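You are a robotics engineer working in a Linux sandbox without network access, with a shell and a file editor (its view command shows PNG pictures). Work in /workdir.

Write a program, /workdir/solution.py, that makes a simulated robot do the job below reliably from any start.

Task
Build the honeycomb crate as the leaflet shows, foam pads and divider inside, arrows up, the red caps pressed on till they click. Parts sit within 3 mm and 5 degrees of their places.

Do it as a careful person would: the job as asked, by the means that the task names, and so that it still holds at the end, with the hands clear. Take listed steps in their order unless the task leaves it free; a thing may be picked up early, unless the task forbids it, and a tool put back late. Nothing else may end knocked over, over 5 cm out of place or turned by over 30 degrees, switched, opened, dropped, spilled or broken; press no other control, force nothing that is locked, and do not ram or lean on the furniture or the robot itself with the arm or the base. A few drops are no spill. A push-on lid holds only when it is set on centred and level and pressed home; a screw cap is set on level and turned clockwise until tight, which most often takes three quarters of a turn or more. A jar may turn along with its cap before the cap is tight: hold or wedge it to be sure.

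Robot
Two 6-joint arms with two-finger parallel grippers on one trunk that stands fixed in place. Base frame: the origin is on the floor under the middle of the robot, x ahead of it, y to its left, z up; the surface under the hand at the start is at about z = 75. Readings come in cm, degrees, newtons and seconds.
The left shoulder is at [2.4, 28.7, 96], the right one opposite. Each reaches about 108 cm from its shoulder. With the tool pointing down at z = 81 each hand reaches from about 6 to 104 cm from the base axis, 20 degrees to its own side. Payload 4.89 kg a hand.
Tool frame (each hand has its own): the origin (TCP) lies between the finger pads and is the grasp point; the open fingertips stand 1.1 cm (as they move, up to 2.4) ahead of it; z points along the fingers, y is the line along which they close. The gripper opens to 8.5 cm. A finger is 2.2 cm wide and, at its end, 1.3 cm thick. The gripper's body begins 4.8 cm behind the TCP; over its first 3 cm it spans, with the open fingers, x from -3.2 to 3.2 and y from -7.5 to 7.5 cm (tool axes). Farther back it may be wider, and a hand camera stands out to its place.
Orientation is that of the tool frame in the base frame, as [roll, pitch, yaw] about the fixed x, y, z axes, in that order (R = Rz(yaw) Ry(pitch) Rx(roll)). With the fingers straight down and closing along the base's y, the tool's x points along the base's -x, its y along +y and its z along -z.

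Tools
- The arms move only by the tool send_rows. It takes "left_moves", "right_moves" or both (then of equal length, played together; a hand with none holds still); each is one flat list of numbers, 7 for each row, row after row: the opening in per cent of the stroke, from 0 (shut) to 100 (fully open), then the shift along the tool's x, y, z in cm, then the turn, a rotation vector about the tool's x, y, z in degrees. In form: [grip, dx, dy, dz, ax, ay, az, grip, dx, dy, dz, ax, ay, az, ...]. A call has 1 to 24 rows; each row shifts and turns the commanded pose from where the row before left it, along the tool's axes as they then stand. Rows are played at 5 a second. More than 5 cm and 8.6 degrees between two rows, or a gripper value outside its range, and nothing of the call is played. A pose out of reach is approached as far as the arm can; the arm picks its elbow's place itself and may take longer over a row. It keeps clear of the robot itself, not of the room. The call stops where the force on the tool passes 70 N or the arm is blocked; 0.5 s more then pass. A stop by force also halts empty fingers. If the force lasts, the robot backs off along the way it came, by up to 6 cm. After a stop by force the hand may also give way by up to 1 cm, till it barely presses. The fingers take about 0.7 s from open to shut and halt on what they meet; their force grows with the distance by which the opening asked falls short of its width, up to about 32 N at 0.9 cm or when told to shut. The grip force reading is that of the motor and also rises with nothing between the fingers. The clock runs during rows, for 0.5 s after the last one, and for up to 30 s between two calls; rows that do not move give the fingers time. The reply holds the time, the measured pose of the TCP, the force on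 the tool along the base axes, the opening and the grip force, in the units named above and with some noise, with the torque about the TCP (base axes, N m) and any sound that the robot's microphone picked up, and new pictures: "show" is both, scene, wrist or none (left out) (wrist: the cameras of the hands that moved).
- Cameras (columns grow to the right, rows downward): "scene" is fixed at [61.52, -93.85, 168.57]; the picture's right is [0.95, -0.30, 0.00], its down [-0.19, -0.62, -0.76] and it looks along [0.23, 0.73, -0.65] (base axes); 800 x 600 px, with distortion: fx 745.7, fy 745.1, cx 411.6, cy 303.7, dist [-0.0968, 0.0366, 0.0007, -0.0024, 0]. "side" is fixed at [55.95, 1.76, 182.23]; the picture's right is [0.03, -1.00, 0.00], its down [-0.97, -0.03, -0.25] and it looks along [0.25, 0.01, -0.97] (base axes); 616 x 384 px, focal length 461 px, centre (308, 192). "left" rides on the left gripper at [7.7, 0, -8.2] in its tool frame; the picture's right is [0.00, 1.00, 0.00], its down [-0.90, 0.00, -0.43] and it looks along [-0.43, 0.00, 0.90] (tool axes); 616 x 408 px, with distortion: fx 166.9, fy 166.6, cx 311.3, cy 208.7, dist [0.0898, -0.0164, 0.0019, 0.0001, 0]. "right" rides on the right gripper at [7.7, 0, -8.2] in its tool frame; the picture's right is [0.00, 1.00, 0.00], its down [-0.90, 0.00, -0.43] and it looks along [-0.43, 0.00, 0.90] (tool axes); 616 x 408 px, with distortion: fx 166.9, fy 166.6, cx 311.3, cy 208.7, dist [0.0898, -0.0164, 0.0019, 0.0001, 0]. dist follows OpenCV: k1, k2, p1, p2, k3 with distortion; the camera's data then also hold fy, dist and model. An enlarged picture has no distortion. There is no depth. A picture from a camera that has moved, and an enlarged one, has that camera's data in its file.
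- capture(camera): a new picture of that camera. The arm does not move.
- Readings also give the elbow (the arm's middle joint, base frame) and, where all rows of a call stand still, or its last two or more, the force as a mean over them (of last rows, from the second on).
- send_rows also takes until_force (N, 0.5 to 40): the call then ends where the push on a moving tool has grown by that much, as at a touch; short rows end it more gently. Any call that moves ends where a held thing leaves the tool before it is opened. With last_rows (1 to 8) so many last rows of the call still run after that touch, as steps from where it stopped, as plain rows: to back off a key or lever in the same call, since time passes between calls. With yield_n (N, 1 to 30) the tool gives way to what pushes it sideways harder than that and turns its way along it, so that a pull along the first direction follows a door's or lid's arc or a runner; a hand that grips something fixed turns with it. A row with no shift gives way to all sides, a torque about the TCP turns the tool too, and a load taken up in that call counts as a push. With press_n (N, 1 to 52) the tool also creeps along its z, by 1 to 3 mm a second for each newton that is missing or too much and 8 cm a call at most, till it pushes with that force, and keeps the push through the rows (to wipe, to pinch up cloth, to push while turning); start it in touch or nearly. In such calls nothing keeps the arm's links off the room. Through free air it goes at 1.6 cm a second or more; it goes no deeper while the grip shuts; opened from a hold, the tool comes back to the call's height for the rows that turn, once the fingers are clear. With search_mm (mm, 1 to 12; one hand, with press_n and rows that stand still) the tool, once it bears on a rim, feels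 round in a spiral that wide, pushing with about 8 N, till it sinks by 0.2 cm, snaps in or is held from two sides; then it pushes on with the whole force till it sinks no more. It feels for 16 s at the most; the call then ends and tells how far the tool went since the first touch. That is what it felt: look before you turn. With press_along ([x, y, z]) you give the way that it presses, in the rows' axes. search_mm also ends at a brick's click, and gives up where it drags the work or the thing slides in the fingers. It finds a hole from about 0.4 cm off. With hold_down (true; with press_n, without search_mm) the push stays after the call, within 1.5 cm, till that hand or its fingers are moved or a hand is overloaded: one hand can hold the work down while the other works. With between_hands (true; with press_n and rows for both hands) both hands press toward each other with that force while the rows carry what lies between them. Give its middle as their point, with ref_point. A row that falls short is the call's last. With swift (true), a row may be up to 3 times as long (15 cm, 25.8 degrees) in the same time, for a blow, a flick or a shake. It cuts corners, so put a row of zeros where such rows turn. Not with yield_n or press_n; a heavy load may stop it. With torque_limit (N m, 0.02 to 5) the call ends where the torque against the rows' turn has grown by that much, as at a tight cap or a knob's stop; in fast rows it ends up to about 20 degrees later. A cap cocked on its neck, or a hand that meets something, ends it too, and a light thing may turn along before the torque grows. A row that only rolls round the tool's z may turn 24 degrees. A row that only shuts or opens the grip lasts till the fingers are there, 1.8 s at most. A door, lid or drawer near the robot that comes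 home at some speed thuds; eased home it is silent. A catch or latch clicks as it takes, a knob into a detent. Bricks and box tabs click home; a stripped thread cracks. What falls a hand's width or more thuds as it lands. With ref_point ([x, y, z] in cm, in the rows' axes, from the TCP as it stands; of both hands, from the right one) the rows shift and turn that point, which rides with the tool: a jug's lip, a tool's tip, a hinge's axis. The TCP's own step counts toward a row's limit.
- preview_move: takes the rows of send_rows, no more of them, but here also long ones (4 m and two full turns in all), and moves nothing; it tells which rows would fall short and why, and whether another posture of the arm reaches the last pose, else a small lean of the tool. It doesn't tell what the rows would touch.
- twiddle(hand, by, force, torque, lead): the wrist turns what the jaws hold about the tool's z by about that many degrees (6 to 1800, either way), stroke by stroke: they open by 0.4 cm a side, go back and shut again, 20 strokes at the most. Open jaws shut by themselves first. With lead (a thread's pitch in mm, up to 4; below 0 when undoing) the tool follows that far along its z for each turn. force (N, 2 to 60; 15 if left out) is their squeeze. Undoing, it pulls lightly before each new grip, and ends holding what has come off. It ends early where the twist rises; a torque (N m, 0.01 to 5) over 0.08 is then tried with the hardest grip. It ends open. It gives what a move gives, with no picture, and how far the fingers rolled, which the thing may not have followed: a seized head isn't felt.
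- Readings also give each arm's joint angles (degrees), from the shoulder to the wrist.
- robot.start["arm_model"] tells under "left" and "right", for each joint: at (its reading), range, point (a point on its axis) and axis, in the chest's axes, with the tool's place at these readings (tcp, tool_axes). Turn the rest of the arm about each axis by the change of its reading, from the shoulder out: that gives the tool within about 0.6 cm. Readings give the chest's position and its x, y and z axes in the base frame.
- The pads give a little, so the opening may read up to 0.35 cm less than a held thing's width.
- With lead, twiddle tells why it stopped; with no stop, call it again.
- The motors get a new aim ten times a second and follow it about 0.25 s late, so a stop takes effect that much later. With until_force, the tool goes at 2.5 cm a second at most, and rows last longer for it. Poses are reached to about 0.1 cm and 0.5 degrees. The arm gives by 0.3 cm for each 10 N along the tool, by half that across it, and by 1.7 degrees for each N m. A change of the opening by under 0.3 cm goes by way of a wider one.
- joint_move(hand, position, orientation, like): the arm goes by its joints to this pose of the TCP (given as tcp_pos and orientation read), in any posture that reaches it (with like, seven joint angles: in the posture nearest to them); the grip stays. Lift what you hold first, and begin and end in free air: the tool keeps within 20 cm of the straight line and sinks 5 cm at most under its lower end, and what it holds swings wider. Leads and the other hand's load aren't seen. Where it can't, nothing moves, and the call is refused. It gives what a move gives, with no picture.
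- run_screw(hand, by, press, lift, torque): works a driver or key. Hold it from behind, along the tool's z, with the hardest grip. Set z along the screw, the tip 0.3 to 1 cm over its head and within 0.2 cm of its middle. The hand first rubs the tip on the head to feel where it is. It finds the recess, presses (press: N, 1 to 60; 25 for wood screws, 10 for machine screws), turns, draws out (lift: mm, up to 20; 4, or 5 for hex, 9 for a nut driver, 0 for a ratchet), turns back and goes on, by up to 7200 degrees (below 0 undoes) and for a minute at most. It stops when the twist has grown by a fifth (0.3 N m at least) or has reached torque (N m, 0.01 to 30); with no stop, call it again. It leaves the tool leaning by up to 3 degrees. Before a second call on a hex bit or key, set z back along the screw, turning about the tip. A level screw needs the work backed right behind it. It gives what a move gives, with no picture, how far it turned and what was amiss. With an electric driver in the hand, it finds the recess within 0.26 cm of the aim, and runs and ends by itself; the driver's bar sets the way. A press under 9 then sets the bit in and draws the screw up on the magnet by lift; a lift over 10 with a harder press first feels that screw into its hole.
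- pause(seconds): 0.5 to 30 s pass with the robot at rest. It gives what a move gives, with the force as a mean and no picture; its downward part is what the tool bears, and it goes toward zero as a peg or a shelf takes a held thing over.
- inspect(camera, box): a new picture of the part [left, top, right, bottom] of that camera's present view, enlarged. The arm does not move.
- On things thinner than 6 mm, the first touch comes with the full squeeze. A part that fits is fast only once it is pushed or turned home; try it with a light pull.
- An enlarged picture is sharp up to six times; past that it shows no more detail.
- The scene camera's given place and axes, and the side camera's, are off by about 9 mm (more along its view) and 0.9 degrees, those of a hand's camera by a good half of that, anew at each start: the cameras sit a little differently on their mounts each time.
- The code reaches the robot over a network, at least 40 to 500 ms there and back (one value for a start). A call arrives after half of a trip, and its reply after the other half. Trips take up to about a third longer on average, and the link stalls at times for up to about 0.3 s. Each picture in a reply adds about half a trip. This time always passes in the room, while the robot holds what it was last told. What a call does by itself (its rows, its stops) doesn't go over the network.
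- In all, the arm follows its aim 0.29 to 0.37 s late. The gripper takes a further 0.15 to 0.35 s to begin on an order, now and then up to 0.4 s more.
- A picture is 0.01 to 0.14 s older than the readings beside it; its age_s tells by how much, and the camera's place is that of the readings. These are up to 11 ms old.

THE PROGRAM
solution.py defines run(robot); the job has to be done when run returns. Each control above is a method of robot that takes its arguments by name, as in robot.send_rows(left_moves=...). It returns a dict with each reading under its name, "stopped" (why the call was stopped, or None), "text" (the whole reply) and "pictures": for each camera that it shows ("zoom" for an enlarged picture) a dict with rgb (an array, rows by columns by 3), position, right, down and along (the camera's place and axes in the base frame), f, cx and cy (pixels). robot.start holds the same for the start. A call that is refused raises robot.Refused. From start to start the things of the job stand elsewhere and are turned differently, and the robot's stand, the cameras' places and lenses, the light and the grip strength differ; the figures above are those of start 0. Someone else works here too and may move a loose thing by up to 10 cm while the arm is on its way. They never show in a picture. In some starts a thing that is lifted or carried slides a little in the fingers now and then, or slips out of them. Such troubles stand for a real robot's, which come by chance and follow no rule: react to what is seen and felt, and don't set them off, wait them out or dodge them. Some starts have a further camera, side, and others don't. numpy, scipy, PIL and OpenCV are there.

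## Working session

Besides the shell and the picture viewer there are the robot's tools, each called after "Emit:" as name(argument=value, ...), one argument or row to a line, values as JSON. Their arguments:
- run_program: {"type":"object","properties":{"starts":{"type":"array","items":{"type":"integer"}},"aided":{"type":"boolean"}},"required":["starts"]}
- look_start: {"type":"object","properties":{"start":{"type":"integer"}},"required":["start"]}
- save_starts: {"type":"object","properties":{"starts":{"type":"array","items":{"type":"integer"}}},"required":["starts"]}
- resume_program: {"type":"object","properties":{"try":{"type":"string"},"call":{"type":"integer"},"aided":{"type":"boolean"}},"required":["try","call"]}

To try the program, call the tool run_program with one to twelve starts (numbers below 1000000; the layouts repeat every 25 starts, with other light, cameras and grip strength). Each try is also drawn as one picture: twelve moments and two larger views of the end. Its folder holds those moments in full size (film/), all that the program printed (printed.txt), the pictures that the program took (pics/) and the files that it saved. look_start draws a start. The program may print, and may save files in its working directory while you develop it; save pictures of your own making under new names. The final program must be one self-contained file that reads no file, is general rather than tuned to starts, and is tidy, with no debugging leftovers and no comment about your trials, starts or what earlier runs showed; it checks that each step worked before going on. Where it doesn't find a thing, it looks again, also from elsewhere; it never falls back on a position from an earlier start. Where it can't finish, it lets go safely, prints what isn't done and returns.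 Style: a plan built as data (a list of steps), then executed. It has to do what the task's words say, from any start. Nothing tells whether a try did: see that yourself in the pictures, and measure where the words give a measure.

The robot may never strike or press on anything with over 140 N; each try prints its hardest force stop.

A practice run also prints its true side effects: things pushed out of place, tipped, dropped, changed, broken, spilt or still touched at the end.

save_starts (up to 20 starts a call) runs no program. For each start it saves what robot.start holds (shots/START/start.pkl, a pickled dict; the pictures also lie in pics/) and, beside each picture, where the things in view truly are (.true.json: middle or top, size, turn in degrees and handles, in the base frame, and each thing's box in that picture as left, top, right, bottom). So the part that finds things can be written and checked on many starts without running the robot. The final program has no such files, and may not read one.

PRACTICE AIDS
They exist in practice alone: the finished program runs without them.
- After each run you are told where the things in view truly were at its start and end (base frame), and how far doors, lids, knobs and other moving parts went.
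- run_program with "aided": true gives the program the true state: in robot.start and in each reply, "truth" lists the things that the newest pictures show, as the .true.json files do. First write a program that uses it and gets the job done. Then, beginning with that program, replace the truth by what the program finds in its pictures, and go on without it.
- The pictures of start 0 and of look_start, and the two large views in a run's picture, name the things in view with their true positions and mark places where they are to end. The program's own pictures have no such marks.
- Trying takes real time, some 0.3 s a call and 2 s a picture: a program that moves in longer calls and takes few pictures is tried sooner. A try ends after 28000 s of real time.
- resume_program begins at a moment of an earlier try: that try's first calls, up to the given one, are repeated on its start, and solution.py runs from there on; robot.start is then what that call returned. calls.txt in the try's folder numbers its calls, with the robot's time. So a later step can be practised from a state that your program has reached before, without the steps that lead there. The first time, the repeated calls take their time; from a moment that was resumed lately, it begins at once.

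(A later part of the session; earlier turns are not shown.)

```bash
cd /workdir; cat src/g_choice.py src/h_handler.py
```

```text
# ---------------------------------------------------------------- choosing a grasp

APPROACH = 2.5              # a part pauses this far above its guides, to be looked at
CAUGHT = 0.5                # so deep in its guides, a part can no longer fall
STANDOFF = 9.0              # a hand waits this far back to take a part from the other


@dataclass
class Target:
    """Poses at any of which a part may be set down."""
    poses: np.ndarray
    entry: float = 0.0      # height over them at which it meets its guides
    drop: float = 0.0       # height over them at which it is let go

    @property
    def highest(self):
        """The greatest height at which the part may be let go."""
        return max(self.entry - CAUGHT - 0.1, 0.5)


@dataclass
class Grasp:
    """Which hand takes which thing in what way, and where it brings it."""
    hand: Hand
    thing: Thing
    grips: Grips
    tool: np.ndarray        # in the thing's frame, as it is held
    approach: np.ndarray    # and before the fingers shut
    goal: np.ndarray
    entry: float
    cost: float


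def strain(hand, tools, rise=4.0):
    """How awkward each pose is for the arm, which must be able to rise from it."""
    slack = np.minimum(hand.slack(tools), hand.slack(shift(z=rise) @ tools))
    tilt = np.degrees(np.arccos(-tools[:, 2, 2].clip(-1, 1)))
    costs = (0.02 * tilt + 0.12 * (6 - slack).clip(0) + 0.4 * (2.5 - slack).clip(0)
             + 0.01 * (np.abs(hand.rolls(tools)) - 110).clip(0) + 1.5 * (-tools[:, 2, 0]).clip(0))
    return np.where(slack < 0.3, np.inf, costs)


class Stops:
    """Tool poses at a thing. Their room is checked only as they come into question."""

    def __init__(self, cell, hand, thing, tools, openings, rise=4.0):
        self.hand, self.tools, self.leaflets = hand, tools, cell.leaflets
        self.passage = cell.prospect(hand, thing, openings)
        corners = gripper_boxes(max(openings)).corners().reshape(-1, 3)
        lowest = tools[:, 2, 3] + (tools[:, 2, :3] @ corners[ConvexHull(corners).vertices].T).min(1)
        self.costs = np.where(lowest < cell.bench + 0.2, np.inf, strain(hand, tools, rise))
        self.checked = np.isinf(self.costs)

    def check(self, indices):
        indices = np.unique(indices[~self.checked[indices]])
        self.checked[indices] = True
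        for height in (0, 0.7, 2.2, 4.5):
            indices = indices[np.isfinite(self.costs[indices])]
            if not len(indices):
                return
            gaps = self.passage.gaps(raised(self.tools[indices], height))
            self.costs[indices] += np.where(gaps < 0.2, np.inf, 0.5 * (0.9 - gaps).clip(0))
        behind = self.hand.body(self.tools[indices], WIDE).gaps(self.leaflets)
        self.costs[indices] += 0.3 * (1 - behind).clip(0)

    def best(self, extra=0.0):
        """The index of the cheapest pose, and its cost."""
        while True:
            order = np.argsort(self.costs + extra)[:60]
            if self.checked[order[0]]:
                return order[0], (self.costs + extra)[order[0]]
            self.check(order)


def pick_stops(cell, hand, thing, grips, tools):
    return Stops(cell, hand, thing, tools, np.linspace(grips.width, grips.opening, 3))


def can_take(cell, thing, pose):
    """Whether a part would offer some of its grips to a hand, were it at the pose."""
    for grips, hand in itertools.product(grips_for(thing), cell.hands):
        picks = pick_stops(cell, hand, thing, grips, pose @ grips.approaches)
        some = RANDOM.permutation(np.nonzero(~picks.checked)[0])[:150]
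        picks.check(some)
        if np.isfinite(picks.costs[some]).any():
            return True
    return False


def easiest(cell, hand, thing, grips, target, chance, limit):
    """The cheapest of these grips that suits both ends of the carry, if it is under the limit."""
    picks = pick_stops(cell, hand, thing, grips, thing.pose @ grips.approaches)
    usable = np.nonzero(picks.costs + grips.costs < limit)[0]
    if not len(usable):
        return None
    goals, count = target.poses, len(usable)
    tools = shift(z=target.drop) @ goals[:, None] @ grips.tools[usable]
    places = Stops(cell, hand, thing, tools.reshape(-1, 4, 4), (grips.release, grips.width),
                   max(4, target.entry + APPROACH - target.drop))
    lengths = np.array([difference(thing.pose, goal) for goal in goals]) @ (0.02, 0.004)
    fixed = grips.costs[usable] + RANDOM.uniform(0, chance, count) + lengths[:, None]
    fixed += 0.01 * abs(thing.middle[1] - hand.shoulder[1])
    for _ in range(200):
        costs = fixed + picks.costs[usable] + places.costs.reshape(-1, count)
        ways = np.argsort(costs.min(0))[:40]
        ends = costs.argmin(0)[ways]
        if costs.min() >= limit:
            break
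        best = usable[ways[0]]
        if picks.checked[best] and places.checked[ends[0] * count + ways[0]]:
            return Grasp(hand, thing, grips, grips.tools[best], grips.approaches[best],
                         goals[ends[0]], target.entry, costs.min())
        picks.check(usable[ways])
        places.check((ends * count + ways)[np.isfinite(picks.costs[usable[ways]])])
    return None


def can_carry(cell, grasp):
    """Whether the hand gets down to the part, and with it to its goal."""
    hand, thing, grips = grasp.hand, grasp.thing, grasp.grips
    load = Load(thing, inv(grasp.tool), grips.width, grips.release)
    start, passage = thing.pose @ grasp.approach, cell.prospect(hand, thing, [load.width], load)
    return (cell.prospect(hand, None, [grips.opening]).column(hovering(start, thing))
            and passage.route(passage.freed(start),
                              shift(z=grasp.entry + APPROACH) @ grasp.goal @ grasp.tool))


def best_grasp(cell, things, targets, chance):
    """The easiest way to bring one of the things to the first target that allows it, or None.

    Chance blurs the costs, so that a way that has failed need not be chosen again.
    """
    for target in targets:
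        for blur in (chance, chance + 1, chance + 3, chance + 6):
            best = None
            offers = [(grips, thing) for thing in things for grips in grips_for(thing)]
            offers.sort(key=lambda offer: offer[0].costs.min())
            for (grips, thing), hand in itertools.product(offers, cell.hands):
                limit = best.cost if best else np.inf
                best = easiest(cell, hand, thing, grips, target, blur, limit) or best
            if not best:
                break
            if can_carry(cell, best):
                return best
    return None


def second_grips(cell, giver, target):
    """The costs, families and poses of the other hand's grips that keep clear of the giver's.

    Those that suit the target are best, and else those that leave the top of the part free.
    """
    load, taker = giver.load, cell.other(giver)
    giving = Boxes.join([gripper_boxes(load.release).at(inv(load.hold) @ shift(z=-back))
                         for back in (0, 3)])
    for grips in GRIPS[load.thing.shape]:
        clear = gripper_boxes(grips.opening).at(grips.tools).gaps(giving, far=1.0) > 0.7
        tools = grips.tools[clear]
        places = Stops(cell, taker, load.thing, (target.poses[:, None] @ tools).reshape(-1, 4, 4),
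                       (grips.release, grips.width), target.entry + APPROACH)
        places.check(np.arange(len(places.tools)))
        costs = np.minimum(places.costs.reshape(len(target.poses), -1).min(0), 10 + tools[:, 2, 3])
        yield from zip(costs + grips.costs[clear], itertools.repeat(grips), tools)


def can_meet(cell, giver, pose, grips, tool):
    """Whether both hands get to a meeting, and the giver away from it."""
    load, taker = giver.load, cell.other(giver)
    fixed, taking = [cell.room(), *cell.solids()], pose @ load.hold @ tool
    waiting, leaving = taking @ shift(z=-STANDOFF), pose @ shift(z=-STANDOFF)

    def passage(hand, opening, *obstacles):
        return Passage(hand, Boxes.join(fixed + list(obstacles)), [opening])

    giving, held = giver.boxes_at(pose, load.release), taker.boxes_at(taking, grips.width)
    burden = giver.burden(pose)
    return (passage(taker, grips.opening, giving).least_gap([waiting, taking]) > 0.6
            and passage(giver, load.release, held).least_gap([pose, leaving]) > 0.6
            and cell.passage(giver).route(giver.pose, pose)
            and passage(taker, WIDE, giving, *burden).route(taker.pose, waiting)
            and passage(giver, WIDE, held, *burden).route(leaving, cell.lookout(giver)))


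def best_meeting(cell, giver, target, chance):
    """Where over the bench one hand holds out its load, and how the other is to take it."""
    load, taker = giver.load, cell.other(giver)
    ways = sorted(second_grips(cell, giver, target),
                  key=lambda way: way[0] + RANDOM.uniform(0, 1 + chance))[:300]
    steps = RANDOM.uniform((-8, -22, 12, -75, -75, -180), (0, 14, 26, 75, 75, 180), (800, 6))
    poses = (shift(*cell.base.pose[:3, 3]) @ twist(steps * (1, 1, 1, 1, 1, 0))
             @ twist(steps * (0, 0, 0, 0, 0, 1)) @ leaning(0, 0)
             @ shift(*-apply(load.hold, load.thing.shape.middle)))
    roomy = cell.passage(giver).gaps(poses) > 2.5
    own = np.where(roomy, strain(giver, poses) + 0.05 * steps[:, 2], np.inf)
    costs = [cost + own + strain(taker, poses @ load.hold @ tool) for cost, _, tool in ways]
    order = np.argsort(np.ravel(costs))[:min(20000, np.isfinite(costs).sum())]
    passage = Passage(taker, Boxes.join([cell.room(), *cell.solids()]), [WIDE])
    for batch in np.array_split(order, 40):
        offers = [(poses[index % len(poses)], *ways[index // len(poses)][1:]) for index in batch]
        takings = np.reshape([pose @ load.hold @ tool for pose, _, tool in offers], (-1, 4, 4))
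        room = np.minimum(passage.gaps(takings), passage.gaps(takings @ shift(z=-STANDOFF)))
        for offer in itertools.islice(itertools.compress(offers, room > 1.5), 8):
            if can_meet(cell, giver, *offer):
                return offer
    raise Trouble(f'the {load.thing.shape.name} cannot be passed to the other hand')


# ---------------------------------------------------------------- handling one part

HANDOVERS = 4               # at most, to get a better hold of a part
ACROSS = np.array([(0, 0), (0, 0.28), (0, -0.28)])  # offsets at which a part feels for its guides
AROUND = np.r_[ACROSS, 0.14 * np.array(SIGNS) * (1.73, 1)]
SLANTS = twist([[0, 0, 0, x, y, 0] for x in range(-36, 37, 12) for y in range(-30, 31, 15)])
POKING = (spun(4)[:, None] @ leaning(0, 0) @ SLANTS).reshape(-1, 4, 4)  # attitudes of shut fingers
TIPS = np.array([apply(tool, block(-1.1, 1.1, -0.72, 0.72, 1.4, 2.4)) for tool in POKING])


class Handler(Finder):
    """Takes parts, sets them down, presses and shoves them, and looks at the outcome."""

    def __init__(self, robot):
        super().__init__(robot)
        self.troubles, self.moves = 0, 0    # in the present step of the plan

    @property
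    def chance(self):
        """How freely to choose: the longer a step takes, the more other ways are tried."""
        return 0.3 * self.troubles + 0.2 * max(0, self.moves - 3)

    def views_of(self, hand, shape, *poses):
        """The part as the working hand sees it, and with the crate as the other hand does."""
        points = np.concatenate([apply(pose, shape.vertices) for pose in poses])
        points = np.r_[points + 1.5, points - 1.5]
        crate = apply(self.base.pose, BASE.vertices)
        return [self.picture(hand, points), self.picture(self.other(hand), np.r_[points, crate])]

    def confirm(self, hand, thing):
        """Looks once more at a part from just above it, in case it has been moved."""
        view = self.picture(hand, around(thing.middle, thing.shape.radius + 2))
        matcher = Matcher(thing.shape, [view], self.solids(thing))
        spin = np.array([0, 0, 0, 0, 0, thing.shape is not CAP or abs(thing.pose[2, 2]) < 0.9])
        near = matcher.fit(thing.pose, (0.4, 0.4, 0, 0, 0, 0) + 2 * spin, tries=500)
        if near.count < 30:     # it is hidden behind others
            return
        rivals = matcher.look_alikes(near.pose)
        if thing.shape not in STANDING:
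            rivals.append(matcher.fit(thing.pose, (3, 3, 0, 0, 0, 0) + 12 * spin))
        seen = near.likely if thing.shape in STANDING else near.good
        if not seen or max(rivals, key=Fit.merit).beats(near, 0.15):
            thing.state = 'lost'
            raise Trouble(f'the {thing.shape.name} is not where it was')
        thing.pose = near.pose

    def grab(self, hand, thing, grips, aim, tool, clear):
        """Moves in from the clear pose and shuts the fingers; tells whether they hold the part."""
        hand.settle(clear)
        if not hand.feel(shift(*0.3 * unit((clear - aim)[:3, 3])) @ aim):
            hand.settle(aim)
        arrived = hand.pose
        if difference(arrived, aim)[0] < 0.35:
            hand.set_grip(0)
            lying, held = (apply(at, thing.shape.vertices) for at in (thing.pose, aim @ inv(tool)))
            rise = (lying - held)[held[:, 2].argmin()]
            if rise[2] > 1:     # a part that is pried up turns about its far edge
                hand.feel(shift(*rise) @ hand.pose, force=15)
        if abs(hand.opening - grips.width) > 0.45:
            hand.set_grip(grips.opening)
            hand.feel(shift(*(clear - aim)[:3, 3]) @ hand.pose)
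            return False
        hold = shift(*(inv(arrived) @ aim)[:3, 3] * (1, 0, 1)) @ inv(tool)
        hand.load = Load(thing, hold, hand.opening, grips.release)
        thing.state, thing.pushes, thing.fast = 'held', 0, False
        return True

    def pick(self, grasp):
        hand, thing = grasp.hand, grasp.thing
        self.watch(self.other(hand))
        self.travel(hand, hovering(thing.pose @ grasp.approach, thing), grasp.grips.opening)
        self.confirm(hand, thing)
        aim = thing.pose @ grasp.approach
        if not self.grab(hand, thing, grasp.grips, aim, grasp.tool, hovering(aim, thing)):
            thing.state = 'lost'
            raise Trouble(f'the fingers did not get hold of the {thing.shape.name}')
        self.lift(hand)

    def hand_over(self, giver, target):
        """Passes the load to the other hand; returns the hand that then holds it."""
        taker, load, thing = self.other(giver), giver.load, giver.load.thing
        self.park(taker)
        pose, grips, tool = best_meeting(self, giver, target, self.chance)
        self.travel(giver, pose)
        middle, radius = apply(giver.pose @ load.hold, thing.shape.middle), thing.shape.radius + 2
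        views = self.survey(taker, middle, radius, 2)
        if not self.measure_hold(giver, views + [self.picture(giver, around(middle, radius, 12))]):
            return giver
        thing.pose = giver.pose @ load.hold
        aim = thing.pose @ tool
        clear = aim @ shift(z=-STANDOFF)
        room = Passage(taker, giver.boxes_at(giver.pose, load.release), [grips.opening])
        if room.least_gap([clear, aim]) < 0.2:
            return giver
        self.travel(taker, clear, grips.opening)
        there = difference(taker.pose, clear)[0] < 1
        if not (there and self.grab(taker, thing, grips, aim, tool, clear)):
            return giver
        giver.load = None
        giver.set_grip(load.release)
        giver.feel(giver.pose @ shift(z=-STANDOFF), force=10)
        self.watch(giver)
        return taker

    def lift(self, hand):
        """Draws the load up till it is clear of everything."""
        if hand.feel(self.passage(hand).freed(hand.pose), force=20):
            raise Trouble(f'the {hand.load.thing.shape.name} is caught')

    def measure_hold(self, hand, views):
        """Finds how the load sits in the fingers, where it may have slid."""
        load, tool = hand.load, hand.pose
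        shape = load.thing.shape
        matcher = Matcher(shape, views, self.solids())
        swing = {PAD: (12, 4, 1.5), CAP: (0, 0, 0)}.get(shape, (2, 4, 1.5))
        fit = matcher.fit(tool @ load.hold, (0.6, 0.2, 0.6, *swing), tool)
        slid = matcher.fit(tool @ load.hold, (2.5, 0.3, 2.5, swing[0], 25, 2), tool, 5000)
        if shape is not CAP:
            fit = max(fit, slid, key=Fit.merit)
        elif np.greater(difference(fit.pose, slid.pose), (0.5, 9)).any() and slid.beats(fit, 0.08):
            fit = slid
        rival = max([fit, *matcher.look_alikes(fit.pose)], key=Fit.merit)
        fit = rival if rival.beats(fit, 0.06) else fit
        fit = fit if shape is CAP else matcher.right_way(fit, 0.3)
        if fit.good:
            seen = inv(tool) @ fit.pose
            doubtful = shape is POST and np.less(difference(load.hold, seen), (0.7, 3)).all()
            load.hold = midway(load.hold, seen) if doubtful else seen
        return fit.good

    def follow_base(self, views):
        """The base has some play in its jig, and takes along what is built on it."""
        fit = Matcher(BASE, views, self.solids(self.base)).fit(
            self.base.pose, (0.2, 0.2, 0, 0, 0, 0.6), tries=300)
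        change = fit.pose @ inv(self.base.pose) if fit.good else np.eye(4)
        for thing in [self.base, *self.things]:
            if thing.state == 'built':
                thing.pose = change @ thing.pose
        return change

    def lowest(self, hand, goal):
        """How near to its goal the hand has room to bring the load, and to let go of it."""
        heights = np.arange(0, WALL_HEIGHT + 1, 0.05)
        passage = self.prospect(hand, hand.load.thing, (hand.load.width, hand.load.release))
        room = passage.gaps(lifted(heights) @ goal @ inv(hand.load.hold))
        return heights[np.argmax(np.r_[room[:-1] > 0.15, True])]

    def lower(self, hand, goal, entry, floor):
        """Feels the load into its guides and down toward its goal; tells whether it went in."""
        shape, hold = hand.load.thing.shape, hand.load.hold
        frame = shift(*goal[:3, 3]) @ turn(z=heading(goal[:3, 1]) - 90)
        offset, misses, clicks = np.zeros(2), 0, self.link.clicks

        def tool(height, along=0.0, lean=0.0):
            there = frame @ shift(along + offset[0], offset[1], height) @ turn(y=lean)
            return there @ inv(frame) @ goal @ inv(hold)

        def height():
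            return (hand.pose @ hold)[2, 3] - goal[2, 3]

        def dip(upper, lower):
            hand.feel(tool(*upper))
            hand.settle(tool(*upper), hold[:3, 3])
            hand.feel(tool(*lower))
            tipping = shape not in (POST, CAP) and hand.force[2] > 2.5
            return not entry or height() < lower[0] + 0.35 and not tipping

        stages = [([max(entry, floor) + 0.4], [max(entry - 0.9, floor, 0.3)])]
        if entry == WALL_HEIGHT:    # one end, then the other, then past the end of the divider
            lean = math.degrees(0.9 / shape.size[0])
            way = max((1, -1), key=lambda way: hand.slack(tool(entry, 0, way * lean)[None])[0])
            stages = [((entry + 0.85, -0.35 * way, way * lean), (entry, -0.35 * way, way * lean)),
                      ((entry, 0.25 * way, way * lean), (entry - 0.6, 0.25 * way)),
                      ([DIVIDER.size[2] + 0.5], [DIVIDER.size[2] - 0.7])]
        for stage in stages:
            trials = offset + (AROUND if shape in (POST, CAP, LID) else ACROSS)
            for offset in trials:
                if dip(*stage) or self.link.clicks > clicks:
                    break
                misses += 1
            else:
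                return False
        if misses and shape in BOARDS:  # an end that was caught may have turned it in the fingers
            self.measure_hold(hand, self.views_of(hand, shape, hand.pose @ hold))
            if difference(hold, hand.load.hold)[1] > 3:
                return False
        if floor > 0.3:
            hand.settle(tool(floor), hold[:3, 3])
            return True
        force = 4 if not entry else 18 if shape is CAP else 8
        for level in [*np.arange(height() - 0.7, 0.6, -3), -0.4]:
            if hand.feel(tool(level), force=force):
                break
        return height() < 0.5 or entry in (0, WALL_HEIGHT) or self.link.clicks > clicks

    def let_go(self, hand):
        load, hand.load = hand.load, None
        load.thing.pose, load.thing.state = hand.pose @ load.hold, 'loose'
        hand.set_grip(load.release)
        hand.feel(hovering(hand.pose, load.thing), force=10)

    def ready(self, hand, target):
        """The hand and the goal for a load, which changes hands till its hold allows a goal."""
        shape = hand.load.thing.shape
        for attempt in range(1 + HANDOVERS * (shape in STANDING)):
            hand = self.hand_over(hand, target) if attempt else hand
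            for goal in target.poses:
                above = shift(z=target.entry + APPROACH) @ goal @ inv(hand.load.hold)
                if hand.slack(above[None])[0] > -0.3 and self.lowest(hand, goal) <= target.highest:
                    self.watch(self.other(hand))
                    return hand, goal
        raise Trouble(f'the {shape.name} cannot be set down as it is held')

    def deliver(self, hand, goal, entry):
        """Brings the load to a goal on the base, in the rack or on the bench, and lets go."""
        thing, clicks = hand.load.thing, self.link.clicks
        on_base = goal[2, 3] > self.base.pose[2, 3] - 1 and self.over_base(goal[:3, 3])
        for attempt in range(4):
            target = Target(thing.shape.alike(goal), entry)
            hand, goal = self.ready(hand, target)
            hold = hand.load.hold
            self.travel(hand, shift(z=entry + APPROACH) @ goal @ inv(hold))
            views = self.views_of(hand, thing.shape, hand.pose @ hold)
            if on_base:
                goal = self.follow_base(views) @ goal
            seen = self.measure_hold(hand, views) or attempt > 0
            floor = self.lowest(hand, goal)
            if not seen or difference(hold, hand.load.hold)[1] > 6 or floor > target.highest:
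                continue
            if self.lower(hand, goal, entry, floor):
                self.let_go(hand)
                thing.fast = self.link.clicks > clicks
                return self.examine(hand, thing, goal)
            self.lift(hand)
        raise Trouble(f'the {thing.shape.name} cannot be set down where it is to go')

    def assess(self, thing, views, goal):
        """Finds where near its goal a part has come to rest."""
        shape = thing.shape
        matcher = Matcher(shape, views, self.solids(thing))
        spin = 4 * (shape is not CAP or abs(goal[2, 2]) < 0.9)
        seated = matcher.fit(goal, (0.6, 0.6, 0, 0, 0, spin), tries=500)
        fit = max((matcher.fit(pose, (0.6, 0.6, 0.8, 4, 4, spin)) for pose in (goal, thing.pose)),
                  key=Fit.merit)
        proud = fit.beats(seated, 0.1) and not (thing.fast or shape.sits(fit.pose, goal))
        return fit if proud else seated

    def examine(self, hand, thing, goal):
        fit = self.assess(thing, self.views_of(hand, thing.shape, thing.pose, goal), goal)
        if fit.edges < (0.55 if thing.shape is CAP else 0.63) or fit.colour < 0.3:
            thing.state = 'lost'
            raise Trouble(f'the {thing.shape.name} is not where it was left')
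        thing.pose = fit.pose

    def point_at(self, thing, tools, way, costs=0.0):
        """Takes the shut fingers of the better placed hand to one of the poses, to go on by a way.

        Returns that hand, or nothing if neither has room.
        """
        thing.pushes += 1
        choices, shares = [], np.linspace(0, 1, 1 + math.ceil(np.linalg.norm(way) / 2.5))
        for hand in self.hands:
            total = costs + RANDOM.uniform(0, self.chance, len(tools))
            for share in shares:
                stops = Stops(self, hand, thing, shift(*share * way) @ tools, [0])
                stops.check(np.nonzero(np.isfinite(total))[0])
                total += stops.costs / len(shares)
            choices.append((total.min(), hand, tools[total.argmin()]))
        cost, hand, start = min(choices, key=lambda choice: choice[0])
        if cost == np.inf:
            return None
        self.watch(self.other(hand))
        self.travel(hand, hovering(start, thing), 0)
        if not hand.feel(start):
            hand.settle(start)
        return hand

    def back_off(self, hand, thing, way):
        """Takes the fingers from a part that they have pushed in the given direction."""
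        hand.feel(shift(*-0.6 * unit(way)) @ hand.pose, force=20)
        hand.feel(raised(hovering(hand.pose, thing), 1), force=10)

    def press(self, thing, goal):
        """Pushes a part home, and feels how far down it is then."""
        top, home = (apply(pose, (0, 0, thing.shape.size[2])) for pose in (thing.pose, goal))
        tools = shift(*top + 0.6 * UP) @ spun(24) @ leaning(0, 0) @ shift(z=-fingertip(0))
        clicks = self.link.clicks
        hand = self.point_at(thing, tools, np.zeros(3))
        if hand:
            hand.feel(shift(z=home[2] - top[2] - 1.8) @ hand.pose, force=25)
            height = hand.pose[2, 3] - fingertip(0) - home[2]
            thing.fast = self.link.clicks > clicks or abs(height) < 0.3
            self.back_off(hand, thing, -UP)
            self.examine(hand, thing, goal)

    def shove(self, thing, way, aside=0.0):
        """Slides a part by a level vector, pushing so far aside of its middle; returns the hand."""
        frame = shift(*thing.middle) @ turn(z=heading(way))
        outline = apply(inv(frame) @ thing.pose, thing.shape.vertices)
        near = outline[np.abs(outline[:, 1] - aside) < np.abs(outline[:, 1] - aside).min() + 3]
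        face = near[near[:, 0] < near[:, 0].min() + 0.6]
        tools = POKING.copy()
        tools[:, :3, 3] = np.c_[face[:, 0].min() - 0.6 - TIPS[..., 0].max(1),
                                aside - TIPS[..., 1].mean(1), -TIPS[..., 2].min(1)]
        top, stroke = face[:, 2].max(), way + 0.6 * unit(way)
        levels = np.linspace(max(outline[:, 2].min() + 0.35, top - 1.65), top - 0.15, 4)
        costs = levels[:, None] + 2 * POKING[:, 0, 2].clip(max=0) ** 2
        hand = self.point_at(thing, (frame @ lifted(levels)[:, None] @ tools).reshape(-1, 4, 4),
                             stroke, costs.ravel())
        if hand:
            hand.feel(shift(*stroke) @ hand.pose, force=8)
            thing.pose = shift(*way) @ thing.pose
            self.back_off(hand, thing, way)
        return hand

    def drag(self, thing, spots, way, costs):
        """Presses on a part at one of the spots and draws it along a level way, if it can."""
        tools = shift(z=0.6) @ turn(z=heading(way)) @ POKING
        tips = tools[:, :3, :3] @ np.array(block(-1.1, 1.1, -0.72, 0.72, 2.4, 2.4)).T
        low = tips[:, 2:] < tips[:, 2:].min(2, keepdims=True) + 0.05
        tools[:, :3, 3] -= (tips * low).sum(2) / low.sum(2)
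        tools = (twist(np.pad(spots, ((0, 0), (0, 3))))[:, None] @ tools).reshape(-1, 4, 4)
        apart = gripper_boxes(0).at(tools).gaps(thing.boxes, far=0.5) > 0.1
        costs = np.where(apart, np.repeat(costs, len(POKING)), np.inf)
        hand = self.point_at(thing, tools, way, costs)
        if hand:
            if hand.feel(shift(z=-1.8) @ hand.pose, force=3):
                hand.move(shift(*way) @ hand.pose, step=0.5, until_force=12, press_n=4,
                          press_along=(-hand.pose[2, :3]).tolist())
            thing.pose = shift(*way) @ thing.pose
            self.back_off(hand, thing, -UP)
        return hand
```

```bash
cd /workdir; cat src/i_builder.py src/j_plan.py; cat dev/drop.py
```

```text
# ---------------------------------------------------------------- building

ROUNDS = 24                 # of moves, for one step of the plan
PATIENCE = 8                # with troubles, for one step of the plan
ENTRY = {PAD: RAIL_HEIGHT, POST: PEG_HEIGHT, DIVIDER: RAIL_HEIGHT, LONG_WALL: WALL_HEIGHT,
         SHORT_WALL: WALL_HEIGHT, LID: PIN_TOP - WALL_HEIGHT,
         CAP: PIN_TOP - WALL_HEIGHT - LID_THICKNESS}
PLAY = {PAD: (0.16, 0.18, 2.5), DIVIDER: (0.2, 0.6, 6)}     # along, across and askew
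GUIDED_PLAY = 0.6, 0.6, 6   # a part that looks no farther off is held in place by its guides
TIPPED = (20, 36, 90, 108)  # at such angles a cap may be let go, to turn it over by stages


class Builder(Handler):
    """Brings the parts to their places, and puts right what goes wrong."""

    def __init__(self, robot):
        super().__init__(robot)
        self.assigned, self.shaken = [], False
        self.drags = []     # from where, and which way, parts have been dragged

    def best_grasp(self, things, targets):
        for thing in things:
            if thing.shape is CAP:
                self.orient(thing)
        return best_grasp(self, things, targets, self.chance)

    def orient(self, cap):
        """Of a round cap's poses, takes the one from which the grips lean a useful way."""
        outward = cap.middle - self.nearer_hand(cap.middle).shoulder
        outward = apply(turn(z=RANDOM.normal(0, 30 * self.chance)), outward * (1, 1, 0))
        way = -UP if abs(cap.pose[2, 2]) < 0.9 else outward
        spins = cap.pose @ spun(360)
        cap.pose = spins[np.argmax(spins[:, :3, 0] @ way)]

    def transfer(self, grasp):
        self.pick(grasp)
        self.deliver(grasp.hand, grasp.goal, grasp.entry)

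    def free_spots(self, thing, count):
        """Points on the bench with room for a part, the handiest first."""
        cells = np.mgrid[-4:23, -10:41].reshape(2, -1).T
        spots = np.c_[cells + self.base.pose[:2, 3], np.full(len(cells), self.bench)]
        probes = Boxes.spanning((0, 0, 0, 0, 0.5, 6)).at(twist(np.pad(spots, ((0, 0), (0, 3)))))
        room = probes.gaps(Boxes.join(self.solids(thing)), far=20.0)
        beside = probes.gaps(self.base.boxes, far=20.0)
        reach = np.linalg.norm(spots - self.hands[0].shoulder, axis=1)
        wanted = thing.shape.radius + 2.5
        merit = np.minimum(room, wanted) + 0.7 * np.minimum(beside, 9) - 0.1 * reach
        merit += RANDOM.uniform(0, 0.01 + self.chance, len(spots))
        chosen = []
        for index in np.argsort(-merit):
            if all(np.linalg.norm(spots[index] - spot) > 3 for spot in chosen):
                chosen.append(spots[index])
            if len(chosen) == count:
                break
        return chosen

    def rests(self, thing):
        """Where a part can be left for a while: upright, or for a cap also on its side."""
        shape = thing.shape
        others = [other.boxes for other in [self.base, *self.things]
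                  if other is not thing and other.state in ('loose', 'built')]
        if shape in STANDING:
            family = BOARDS if shape in BOARDS else [POST]
            homes = np.array([other.home for other in self.things if other.shape in family])
            poses = (homes[:, None] @ spun(4 // shape.turns)).reshape(-1, 4, 4)
            groups, entry = [poses], PEG_HEIGHT if shape is POST else RAIL_HEIGHT
        else:
            feet = np.concatenate([shift(*spot) @ spun(12) for spot in self.free_spots(thing, 3)])
            tipped = [np.concatenate([feet @ shape.lying(turn(y=sign * angle)) for sign in (1, -1)])
                      for angle in TIPPED]
            groups, entry = [feet] + (tipped if shape is CAP else []), 0.0
            others += self.fixtures
        groups = [poses[shape.solids.at(poses).gaps(Boxes.join(others)) > 0.7] for poses in groups]
        return [Target(poses, entry) for poses in groups if len(poses)]

    def shelve(self, hand):
        """Leaves the load at the handiest rest."""
        load, thing = hand.load, hand.load.thing
        for target in self.rests(thing):
            stops = Stops(self, hand, thing, target.poses @ inv(load.hold),
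                          (load.width, load.release))
            index, cost = stops.best(RANDOM.uniform(0, self.chance, len(target.poses)))
            if cost < np.inf or thing.shape in STANDING:
                self.lift(hand)
                return self.deliver(hand, target.poses[index], target.entry)

    def lay_down(self, hand):
        """Lowers the load onto the bench just as it is held."""
        thing = hand.load.thing
        for spot in [*self.free_spots(thing, 8), thing.home[:3, 3]]:
            way = spot - apply(hand.pose @ hand.load.hold, thing.shape.middle)
            above = shift(*way + (thing.shape.radius + 6) * UP) @ hand.pose
            if self.passage(hand).route(hand.pose, above):
                self.travel(hand, above)
                break
        if apply(hand.pose @ hand.load.hold, thing.shape.middle)[0] > self.front + 6:
            hand.feel(shift(z=self.bench - hand.pose[2, 3]) @ hand.pose, force=4)
            self.let_go(hand)

    def empty_hands(self):
        """Puts down whatever is held, to be looked at afresh."""
        things = [hand.load.thing for hand in self.hands if hand.load]
        for way in (self.shelve, self.shelve, self.lay_down, self.lay_down):
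            for hand in self.hands:
                if hand.load:
                    with suppress(Trouble):
                        way(hand)
        for thing in things:
            if thing.state == 'held':
                raise Trouble(f'the {thing.shape.name} cannot be put down', 2)
            thing.state = 'lost'

    def recover(self):
        """Empties the hands, finds what has gone astray, and sees if the crate has suffered."""
        self.empty_hands()
        for thing in sorted(self.things, key=lambda thing: thing.state != 'lost'):
            if thing.state == 'lost':
                self.shaken |= thing.place is not None
                self.relocate(thing)
        if self.shaken:
            self.review()

    def review(self):
        """Looks over the parts that are built in; those that have moved count as loose again."""
        built = [thing for thing in self.assigned if thing.state == 'built']
        if any(thing.shape is LID for thing in built):
            built = [thing for thing in built if thing.shape in (LID, CAP)]
        views = self.look(apply(self.base.pose, (0, 0, 4)), 16, 3) if built else []
        self.shaken = False
        if views:
            self.follow_base(views)
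        for thing in built:
            matcher = Matcher(thing.shape, views, self.solids(thing))
            fit = matcher.fit(thing.pose, (0.3, 0.3, 0.2, 1, 1, 1), tries=300)
            if fit.count > 100 and max(fit.edges, matcher.judge(thing.pose).edges) < 0.6:
                thing.state, thing.fast = 'lost', False
            elif fit.count > 100 and thing.shape in PLAY:
                fit = matcher.fit(thing.pose, (0.6, 0.6, 0, 0, 0, 4), tries=500)
                if fit.beats(matcher.judge(thing.pose), 0.15):
                    thing.pose, thing.state, thing.pushes = fit.pose, 'loose', 0

    def straighten(self, thing):
        """Stands up a post or a board that leans over in its holder; tells whether it has."""
        shape, foot = thing.shape, thing.pose[:3, 3]
        in_holder = any((np.abs(apply(inv(other.home), foot)) < (8, 0.8, 0.8)).all()
                        for other in self.things if other.shape in STANDING)
        if not (shape in STANDING and in_holder and 4 < tilt_of(thing.pose) < 22):
            return False
        top = apply(thing.pose, (0, 0, shape.size[2]))
        way = (foot - top) * (1, 1, 0)
        steps = np.array([(0, 0.3), (0, 0.6)] if shape is POST else
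                         list(itertools.product((0, 2, -2, 4, -4), (0.4, 0.7))))
        spots = top + steps @ [thing.pose[:3, 0], unit(way)] + 0.1 * UP
        pose = shift(*foot) @ turn(z=heading(thing.pose[:3, 0]))
        if not self.drag(thing, spots, way + 0.3 * unit(way), 0.1 * np.abs(steps).sum(1)):
            return False
        thing.pose, thing.state = pose, 'lost'
        return True

    def stays_up(self, thing, poses):
        """At which of the poses each quarter of a board that is borne now is still borne."""
        length, _, height = thing.shape.size
        ground, borne = Boxes.join([self.room(), *self.solids(thing)]), np.ones(len(poses), bool)
        for i, j in SIGNS * (thing.shape in BOARDS):
            span = (i, i * length / 2, -0.5, 0.5, height / 2 + j, height * (j > 0))
            quarter = Boxes.spanning(span)
            now, *then = quarter.at(shift(z=-0.5) @ [thing.pose, *poses]).gaps(ground) < 0
            borne &= np.array(then) >= now
        return borne

    def ways_out(self, thing):
        """Level vectors by which a part can slide; first those that let a hand get at it."""
        axes = thing.pose[:3, :3].T[[0, 2]]
        frames = turn(z=heading(axes[np.abs(axes[:, 2]).argmin()])), self.base.pose
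        others, ways = Boxes.join(self.solids(thing)), []
        for direction in np.concatenate([frame @ spun(8) for frame in frames])[:, :3, 0]:
            steps = np.outer(np.arange(0, 15, 0.75), direction * (1, 1, 0))
            poses = twist(np.pad(steps, ((0, 0), (0, 3)))) @ thing.pose
            room = thing.shape.solids.at(shift(z=0.5) @ poses).gaps(others)
            ahead, aside, _ = (thing.middle + steps - self.base.pose[:3, 3]).T
            outside = np.max([-10 - ahead, ahead - 17, -40 - aside, aside - 40], axis=0)
            free = np.cumprod((room > min(room[0], 0) - 0.15) & (outside <= max(outside[0], 0)))
            usable = np.nonzero(free & self.stays_up(thing, poses))[0][2:]
            best = next((min(index + 2, usable[-1]) for index in usable[::-2][::-1]
                         if can_take(self, thing, poses[index])), None)
            in_vain = 30 * sum(np.linalg.norm(start - thing.middle) < 1 and way @ direction > 0.75
                               for start, way in self.drags)
            if best is not None:
                ways.append((in_vain + 0.2 * best, steps[best]))
            elif len(usable) > 2:
                best = usable[room[usable].argmax()]
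                ways.append((in_vain + 20 - min(room[best], 3) - 0.2 * best, steps[best]))
        ways.sort(key=lambda way: way[0] + RANDOM.uniform(0, 0.1 + 5 * self.chance))
        return [way for _, way in ways]

    def dislodge(self, thing):
        """Makes room for the fingers: stands up what leans, or drags the part into the open."""
        for other in sorted(self.things, key=lambda other: difference(other.pose, thing.pose)[0]):
            near = np.linalg.norm(other.middle - thing.middle) < 14
            if near and other.state == 'loose' and other.pushes < 2 and self.straighten(other):
                return
        shape = thing.shape
        shares = np.r_[RANDOM.uniform(-0.4, 0.4, (24, 3)), np.zeros((1, 3))]
        eyes = apply(thing.pose, shape.middle + shape.size * shares) + 20 * UP
        depths = np.concatenate([thing.boxes.first_hits(eye, -UP[None]) for eye in eyes])
        spots = eyes[depths < np.inf] - np.outer(depths[depths < np.inf], UP)
        for way in self.ways_out(thing)[:8]:
            along, aside, _ = np.abs((spots - thing.middle) @ turn(z=heading(way))[:3, :3]).T
            costs = 0.2 * along + 0.6 * aside + RANDOM.uniform(0, 5 * self.chance, len(spots))
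            self.drags.append((thing.middle, unit(way)))
            if self.drag(thing, spots, way + 0.3 * unit(way), costs):
                thing.state = 'lost'
                return
        raise Trouble(f'no hand can get at the {shape.name}')

    def bring(self, things, place):
        """Sets one of the things in a place, or at least gets it into a better pose for that."""
        shape = things[0].shape
        poses, entry = shape.alike(self.base.pose @ place), ENTRY[shape]
        drops = [0.65 * (shape is PAD), entry - CAUGHT - 0.15]
        grasp = self.best_grasp(things, [Target(poses, entry, drop) for drop in drops])
        if not grasp and shape in STANDING:
            aloft = shift(*self.base.pose[:3, 3] + (-8, -12, 22) - things[0].middle)
            tipped = [shape.tipped(things[0].pose, x, 0, z)
                      for x, z in ((0, 0), (45, 0), (-45, 0), (0, 45), (0, -45))]
            grasp = self.best_grasp(things[:1], [Target(aloft @ tipped)])
            grasp = grasp and replace(grasp, goal=poses[0], entry=entry)
        elif not grasp:
            grasp = self.best_grasp(things[:1], self.rests(things[0]))
        thing = grasp.thing if grasp else things[0]
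        if thing.place is None:
            for other in things:
                other.place = None
            thing.place = place
            self.assigned = [other for other in self.assigned if other not in things] + [thing]
        if grasp:
            self.transfer(grasp)
        else:
            self.dislodge(thing)

    def spares(self, shape):
        return [thing for thing in self.things if thing.shape is shape and thing.place is None]

    def goal_of(self, thing):
        goals = thing.shape.alike(self.base.pose @ thing.place)
        return min(goals, key=lambda goal: difference(goal, thing.pose)[1])

    def true_up(self, thing, goal):
        """Shoves or drags a pad or the divider at the spot where it is farthest off."""
        ends = np.array([(5, 0, 0), (-5, 0, 0)])
        (along, first, _), (_, second, _) = apply(inv(goal) @ thing.pose, ends) - ends
        errors = [(along, 0, 0)] + [(first, 1, 5), (second, 1, -5)] * (thing.shape is PAD)
        off, axis, spot = max(errors, key=lambda error: abs(error[0]))
        way, xs = -off * goal[:3, axis], np.arange(-6.0, 7.0)
        spots = apply(thing.pose, np.outer(xs, (1, 0, 0)) + thing.shape.size[2] * UP)
        hand = (self.shove(thing, way, spot * np.sign(off))
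                or self.drag(thing, spots, way, 0.3 * np.abs(xs - spot)))
        if hand:
            self.examine(hand, thing, goal)

    def advance(self, thing):
        """Does the next thing that a part needs to sit in its place."""
        shape, goal = thing.shape, self.goal_of(thing)
        off = np.abs(apply(inv(goal), thing.middle) - shape.middle)
        askew = difference(goal, thing.pose)[1] * (shape is not CAP)
        play = np.array(PLAY.get(shape, GUIDED_PLAY)) * (1 + 0.25 * min(thing.pushes, 3))
        down = thing.fast or shape is not CAP and shape.sits(thing.pose, goal)
        guided = off[:2].max() < 0.6 and off[2] < ENTRY[shape] - CAUGHT and tilt_of(thing.pose) < 15
        if down and (np.r_[off[:2], askew] < play).all():
            thing.state = 'built'
        elif down and shape in PLAY and off.max() < 3 and askew < 25 and thing.pushes < 6:
            self.true_up(thing, goal)
        elif guided and shape is not PAD and not thing.pushes:
            self.press(thing, goal)
        else:
            others = [] if self.over_base(thing.middle) else self.spares(shape)
            self.bring([thing, *others], thing.place)

    def persist(self, next_move):
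        """Makes moves till none is left, first of all for parts that are not yet in place."""
        self.troubles = 0
        for moves in range(ROUNDS):
            self.moves = moves
            try:
                self.recover()
                if any(thing.state == 'lost' for thing in self.things):
                    continue
                unsettled = [thing for thing in self.assigned if thing.state != 'built']
                if unsettled:
                    self.advance(unsettled[0])
                elif not next_move():
                    return
            except Trouble as trouble:
                self.troubles += trouble.weight
                if self.troubles >= PATIENCE:
                    raise
                print(f'{trouble}; trying again')
                if isinstance(trouble, Blocked):
                    self.park_empty_hands()
        raise Trouble('too many attempts have failed')

    def fit_part(self, shape, place):
        """Takes a loose part of the shape and sets it in its place on the base."""
        def next_move():
            if any(thing.place is place for thing in self.assigned):
                return False
            self.bring(self.spares(shape), place)
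            return True

        self.persist(next_move)

    def bring_near(self, shape):
        """Moves parts out from behind the base, where the crate would shut the hand out."""
        def next_move():
            behind = [thing for thing in self.things if thing.shape is shape
                      and thing.middle[1] < self.base.pose[1, 3] + 19]
            if behind:
                thing = max(behind, key=lambda thing: thing.middle[1])
                grasp = self.best_grasp([thing], self.rests(thing))
                if grasp:
                    self.transfer(grasp)
                else:
                    self.dislodge(thing)
            return behind

        self.persist(next_move)

    def check(self):
        """Looks over the crate and puts right what has moved."""
        self.shaken = True
        self.persist(lambda: False)

    def withdraw(self):
        """Lets go of everything and takes the hands away."""
        try:
            self.empty_hands()
        except Trouble as trouble:
            print(trouble)
        self.park_empty_hands()


# ---------------------------------------------------------------- the plan

CORNERS = [shift(x * PEG_X, y * PEG_Y) @ turn(z=angle)
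           for x, y, angle in ((1, 1, 180), (1, -1, 90), (-1, 1, 270), (-1, -1, 0))]
CHECK = ('look over the crate', Builder.check)


def fitting(title, shape, places):
    return [(title, Builder.fit_part, shape, place) for place in places]


ASSEMBLY = [
    *fitting('lay a foam pad', PAD, [shift(0, side * PAD_OFFSET) for side in (-1, 1)]),
    ('bring the caps within reach', Builder.bring_near, CAP),
    *fitting('set a corner post', POST, CORNERS),
    *fitting('stand the divider', DIVIDER, [shift()]),
    CHECK,
    *fitting('slide in a long wall', LONG_WALL, [shift(0, side * PEG_Y) for side in (-1, 1)]),
    CHECK,
    *fitting('slide in a short wall', SHORT_WALL,
             [shift(side * PEG_X) @ turn(z=90) for side in (1, -1)]),
    CHECK,
    *fitting('put on the lid', LID, [shift(z=WALL_HEIGHT)]),
    *fitting('press on a cap', CAP,
             [corner @ shift(z=WALL_HEIGHT + LID_THICKNESS) for corner in CORNERS]),
    CHECK,
]

PLAN = [
    ('find the base', Builder.find_base),
    ('find the parts', Builder.find_parts,
     [step[2] for step in ASSEMBLY if step[1] is Builder.fit_part]),
    *ASSEMBLY,
]


def run(robot):
    builder = Builder(robot)
    for number, (_, action, *arguments) in enumerate(PLAN):
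        try:
            action(builder, *arguments)
        except Exception as trouble:
            print(f'Stopped: {trouble}. Not done:', '; '.join(step[0] for step in PLAN[number:]))
            break
    else:
        print('The crate is built.')
    builder.withdraw()

# ---- practice harness: lets go of a carried part at a random moment
_WALL=3000; _NP=6
_DROP=globals().get('_DROP',{'long wall':0.5,'short wall':0.5,'divider':0.5,'post':0.1,'lid':0.4})
_H=dict(done=set(),rng=None,plan=None)
_pick0=Handler.pick; _play0=Link.play
def _pick(self,grasp):
    if _H['rng'] is None: _H['rng']=np.random.default_rng(int(abs(self.link.robot.start['left_tcp_pos'][0]*1000+self.link.robot.start['right_tcp_pos'][1]*77777))+globals().get('_SEED',0))
    _H['plan']=None; r=_H['rng']
    if id(grasp.thing) not in _H['done'] and (grasp.thing.shape is not CAP or grasp.thing.place is not None):
        _H['done'].add(id(grasp.thing))
        if r.uniform()<_DROP.get(grasp.thing.shape.name,0): _H['plan']=r.uniform(0.1,1.05)
    _pick0(self,grasp)
def _play(self,side,rows,**guards):
    hand=[h for h in _D.cell.hands if h.side==side][0]
    if hand.load and _H['plan'] and len(rows)>4 and not guards:
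        k=min(len(rows),int(_H['plan']*len(rows))); _H['plan']=None; g=100*(hand.load.width+1.2)/WIDE
        rows=[list(r) for r in rows[:min(k+4,22)]]+[[0,0,0,0,0,0,0]]*1
        for r in rows[max(0,k-1):-1]: r[0]=g
        rows.insert(-1,[g,0,0,0,0,0,0])
        s=_play0(self,side,rows); _play0(self,side,[[g,0,0,0,0,0,0]]*4); _play0(self,side,[[0,0,0,0,0,0,0]])
        _D.log.write(f'## DROP {hand.load.thing.shape.name} row {k}\n'); return 'left the'
    return _play0(self,side,rows,**guards)
Handler.pick=_pick; Link.play=_play
def _script(robot):
    b=Builder(robot); out=[]
    for title,action,*args in PLAN:
        try:
            action(b,*args)
            if title=='stand the divider' and _H['rng'].uniform()<globals().get('_PADS',0):
                r=_H['rng']; p=[t for t in b.things if t.shape is PAD][r.integers(2)]; old=p.pose.copy(); way=[(0.6,0,0),(-0.6,0,0),(0,0.6,0),(0,-0.6,0)][r.integers(4)]
                xs=np.arange(-6.,7); h=b.drag(p,apply(p.pose,np.outer(xs,(1,0,0))+2*UP),np.array(way,float),0.3*np.abs(xs)); p.pose=old; p.pushes=0; print('NUDGED',way,h and h.side)
        except Trouble as t:
            print(f'Stopped: {t}')
            bad=[x for x in b.assigned if x.state!='built']
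            if not bad or any(x.shape not in (*BOARDS,CAP) for x in bad) or any(h.load for h in b.hands): break
            for x in bad:
                b.assigned.remove(x); x.state='built' if x.state=='loose' else 'gone'
    b.withdraw()
```

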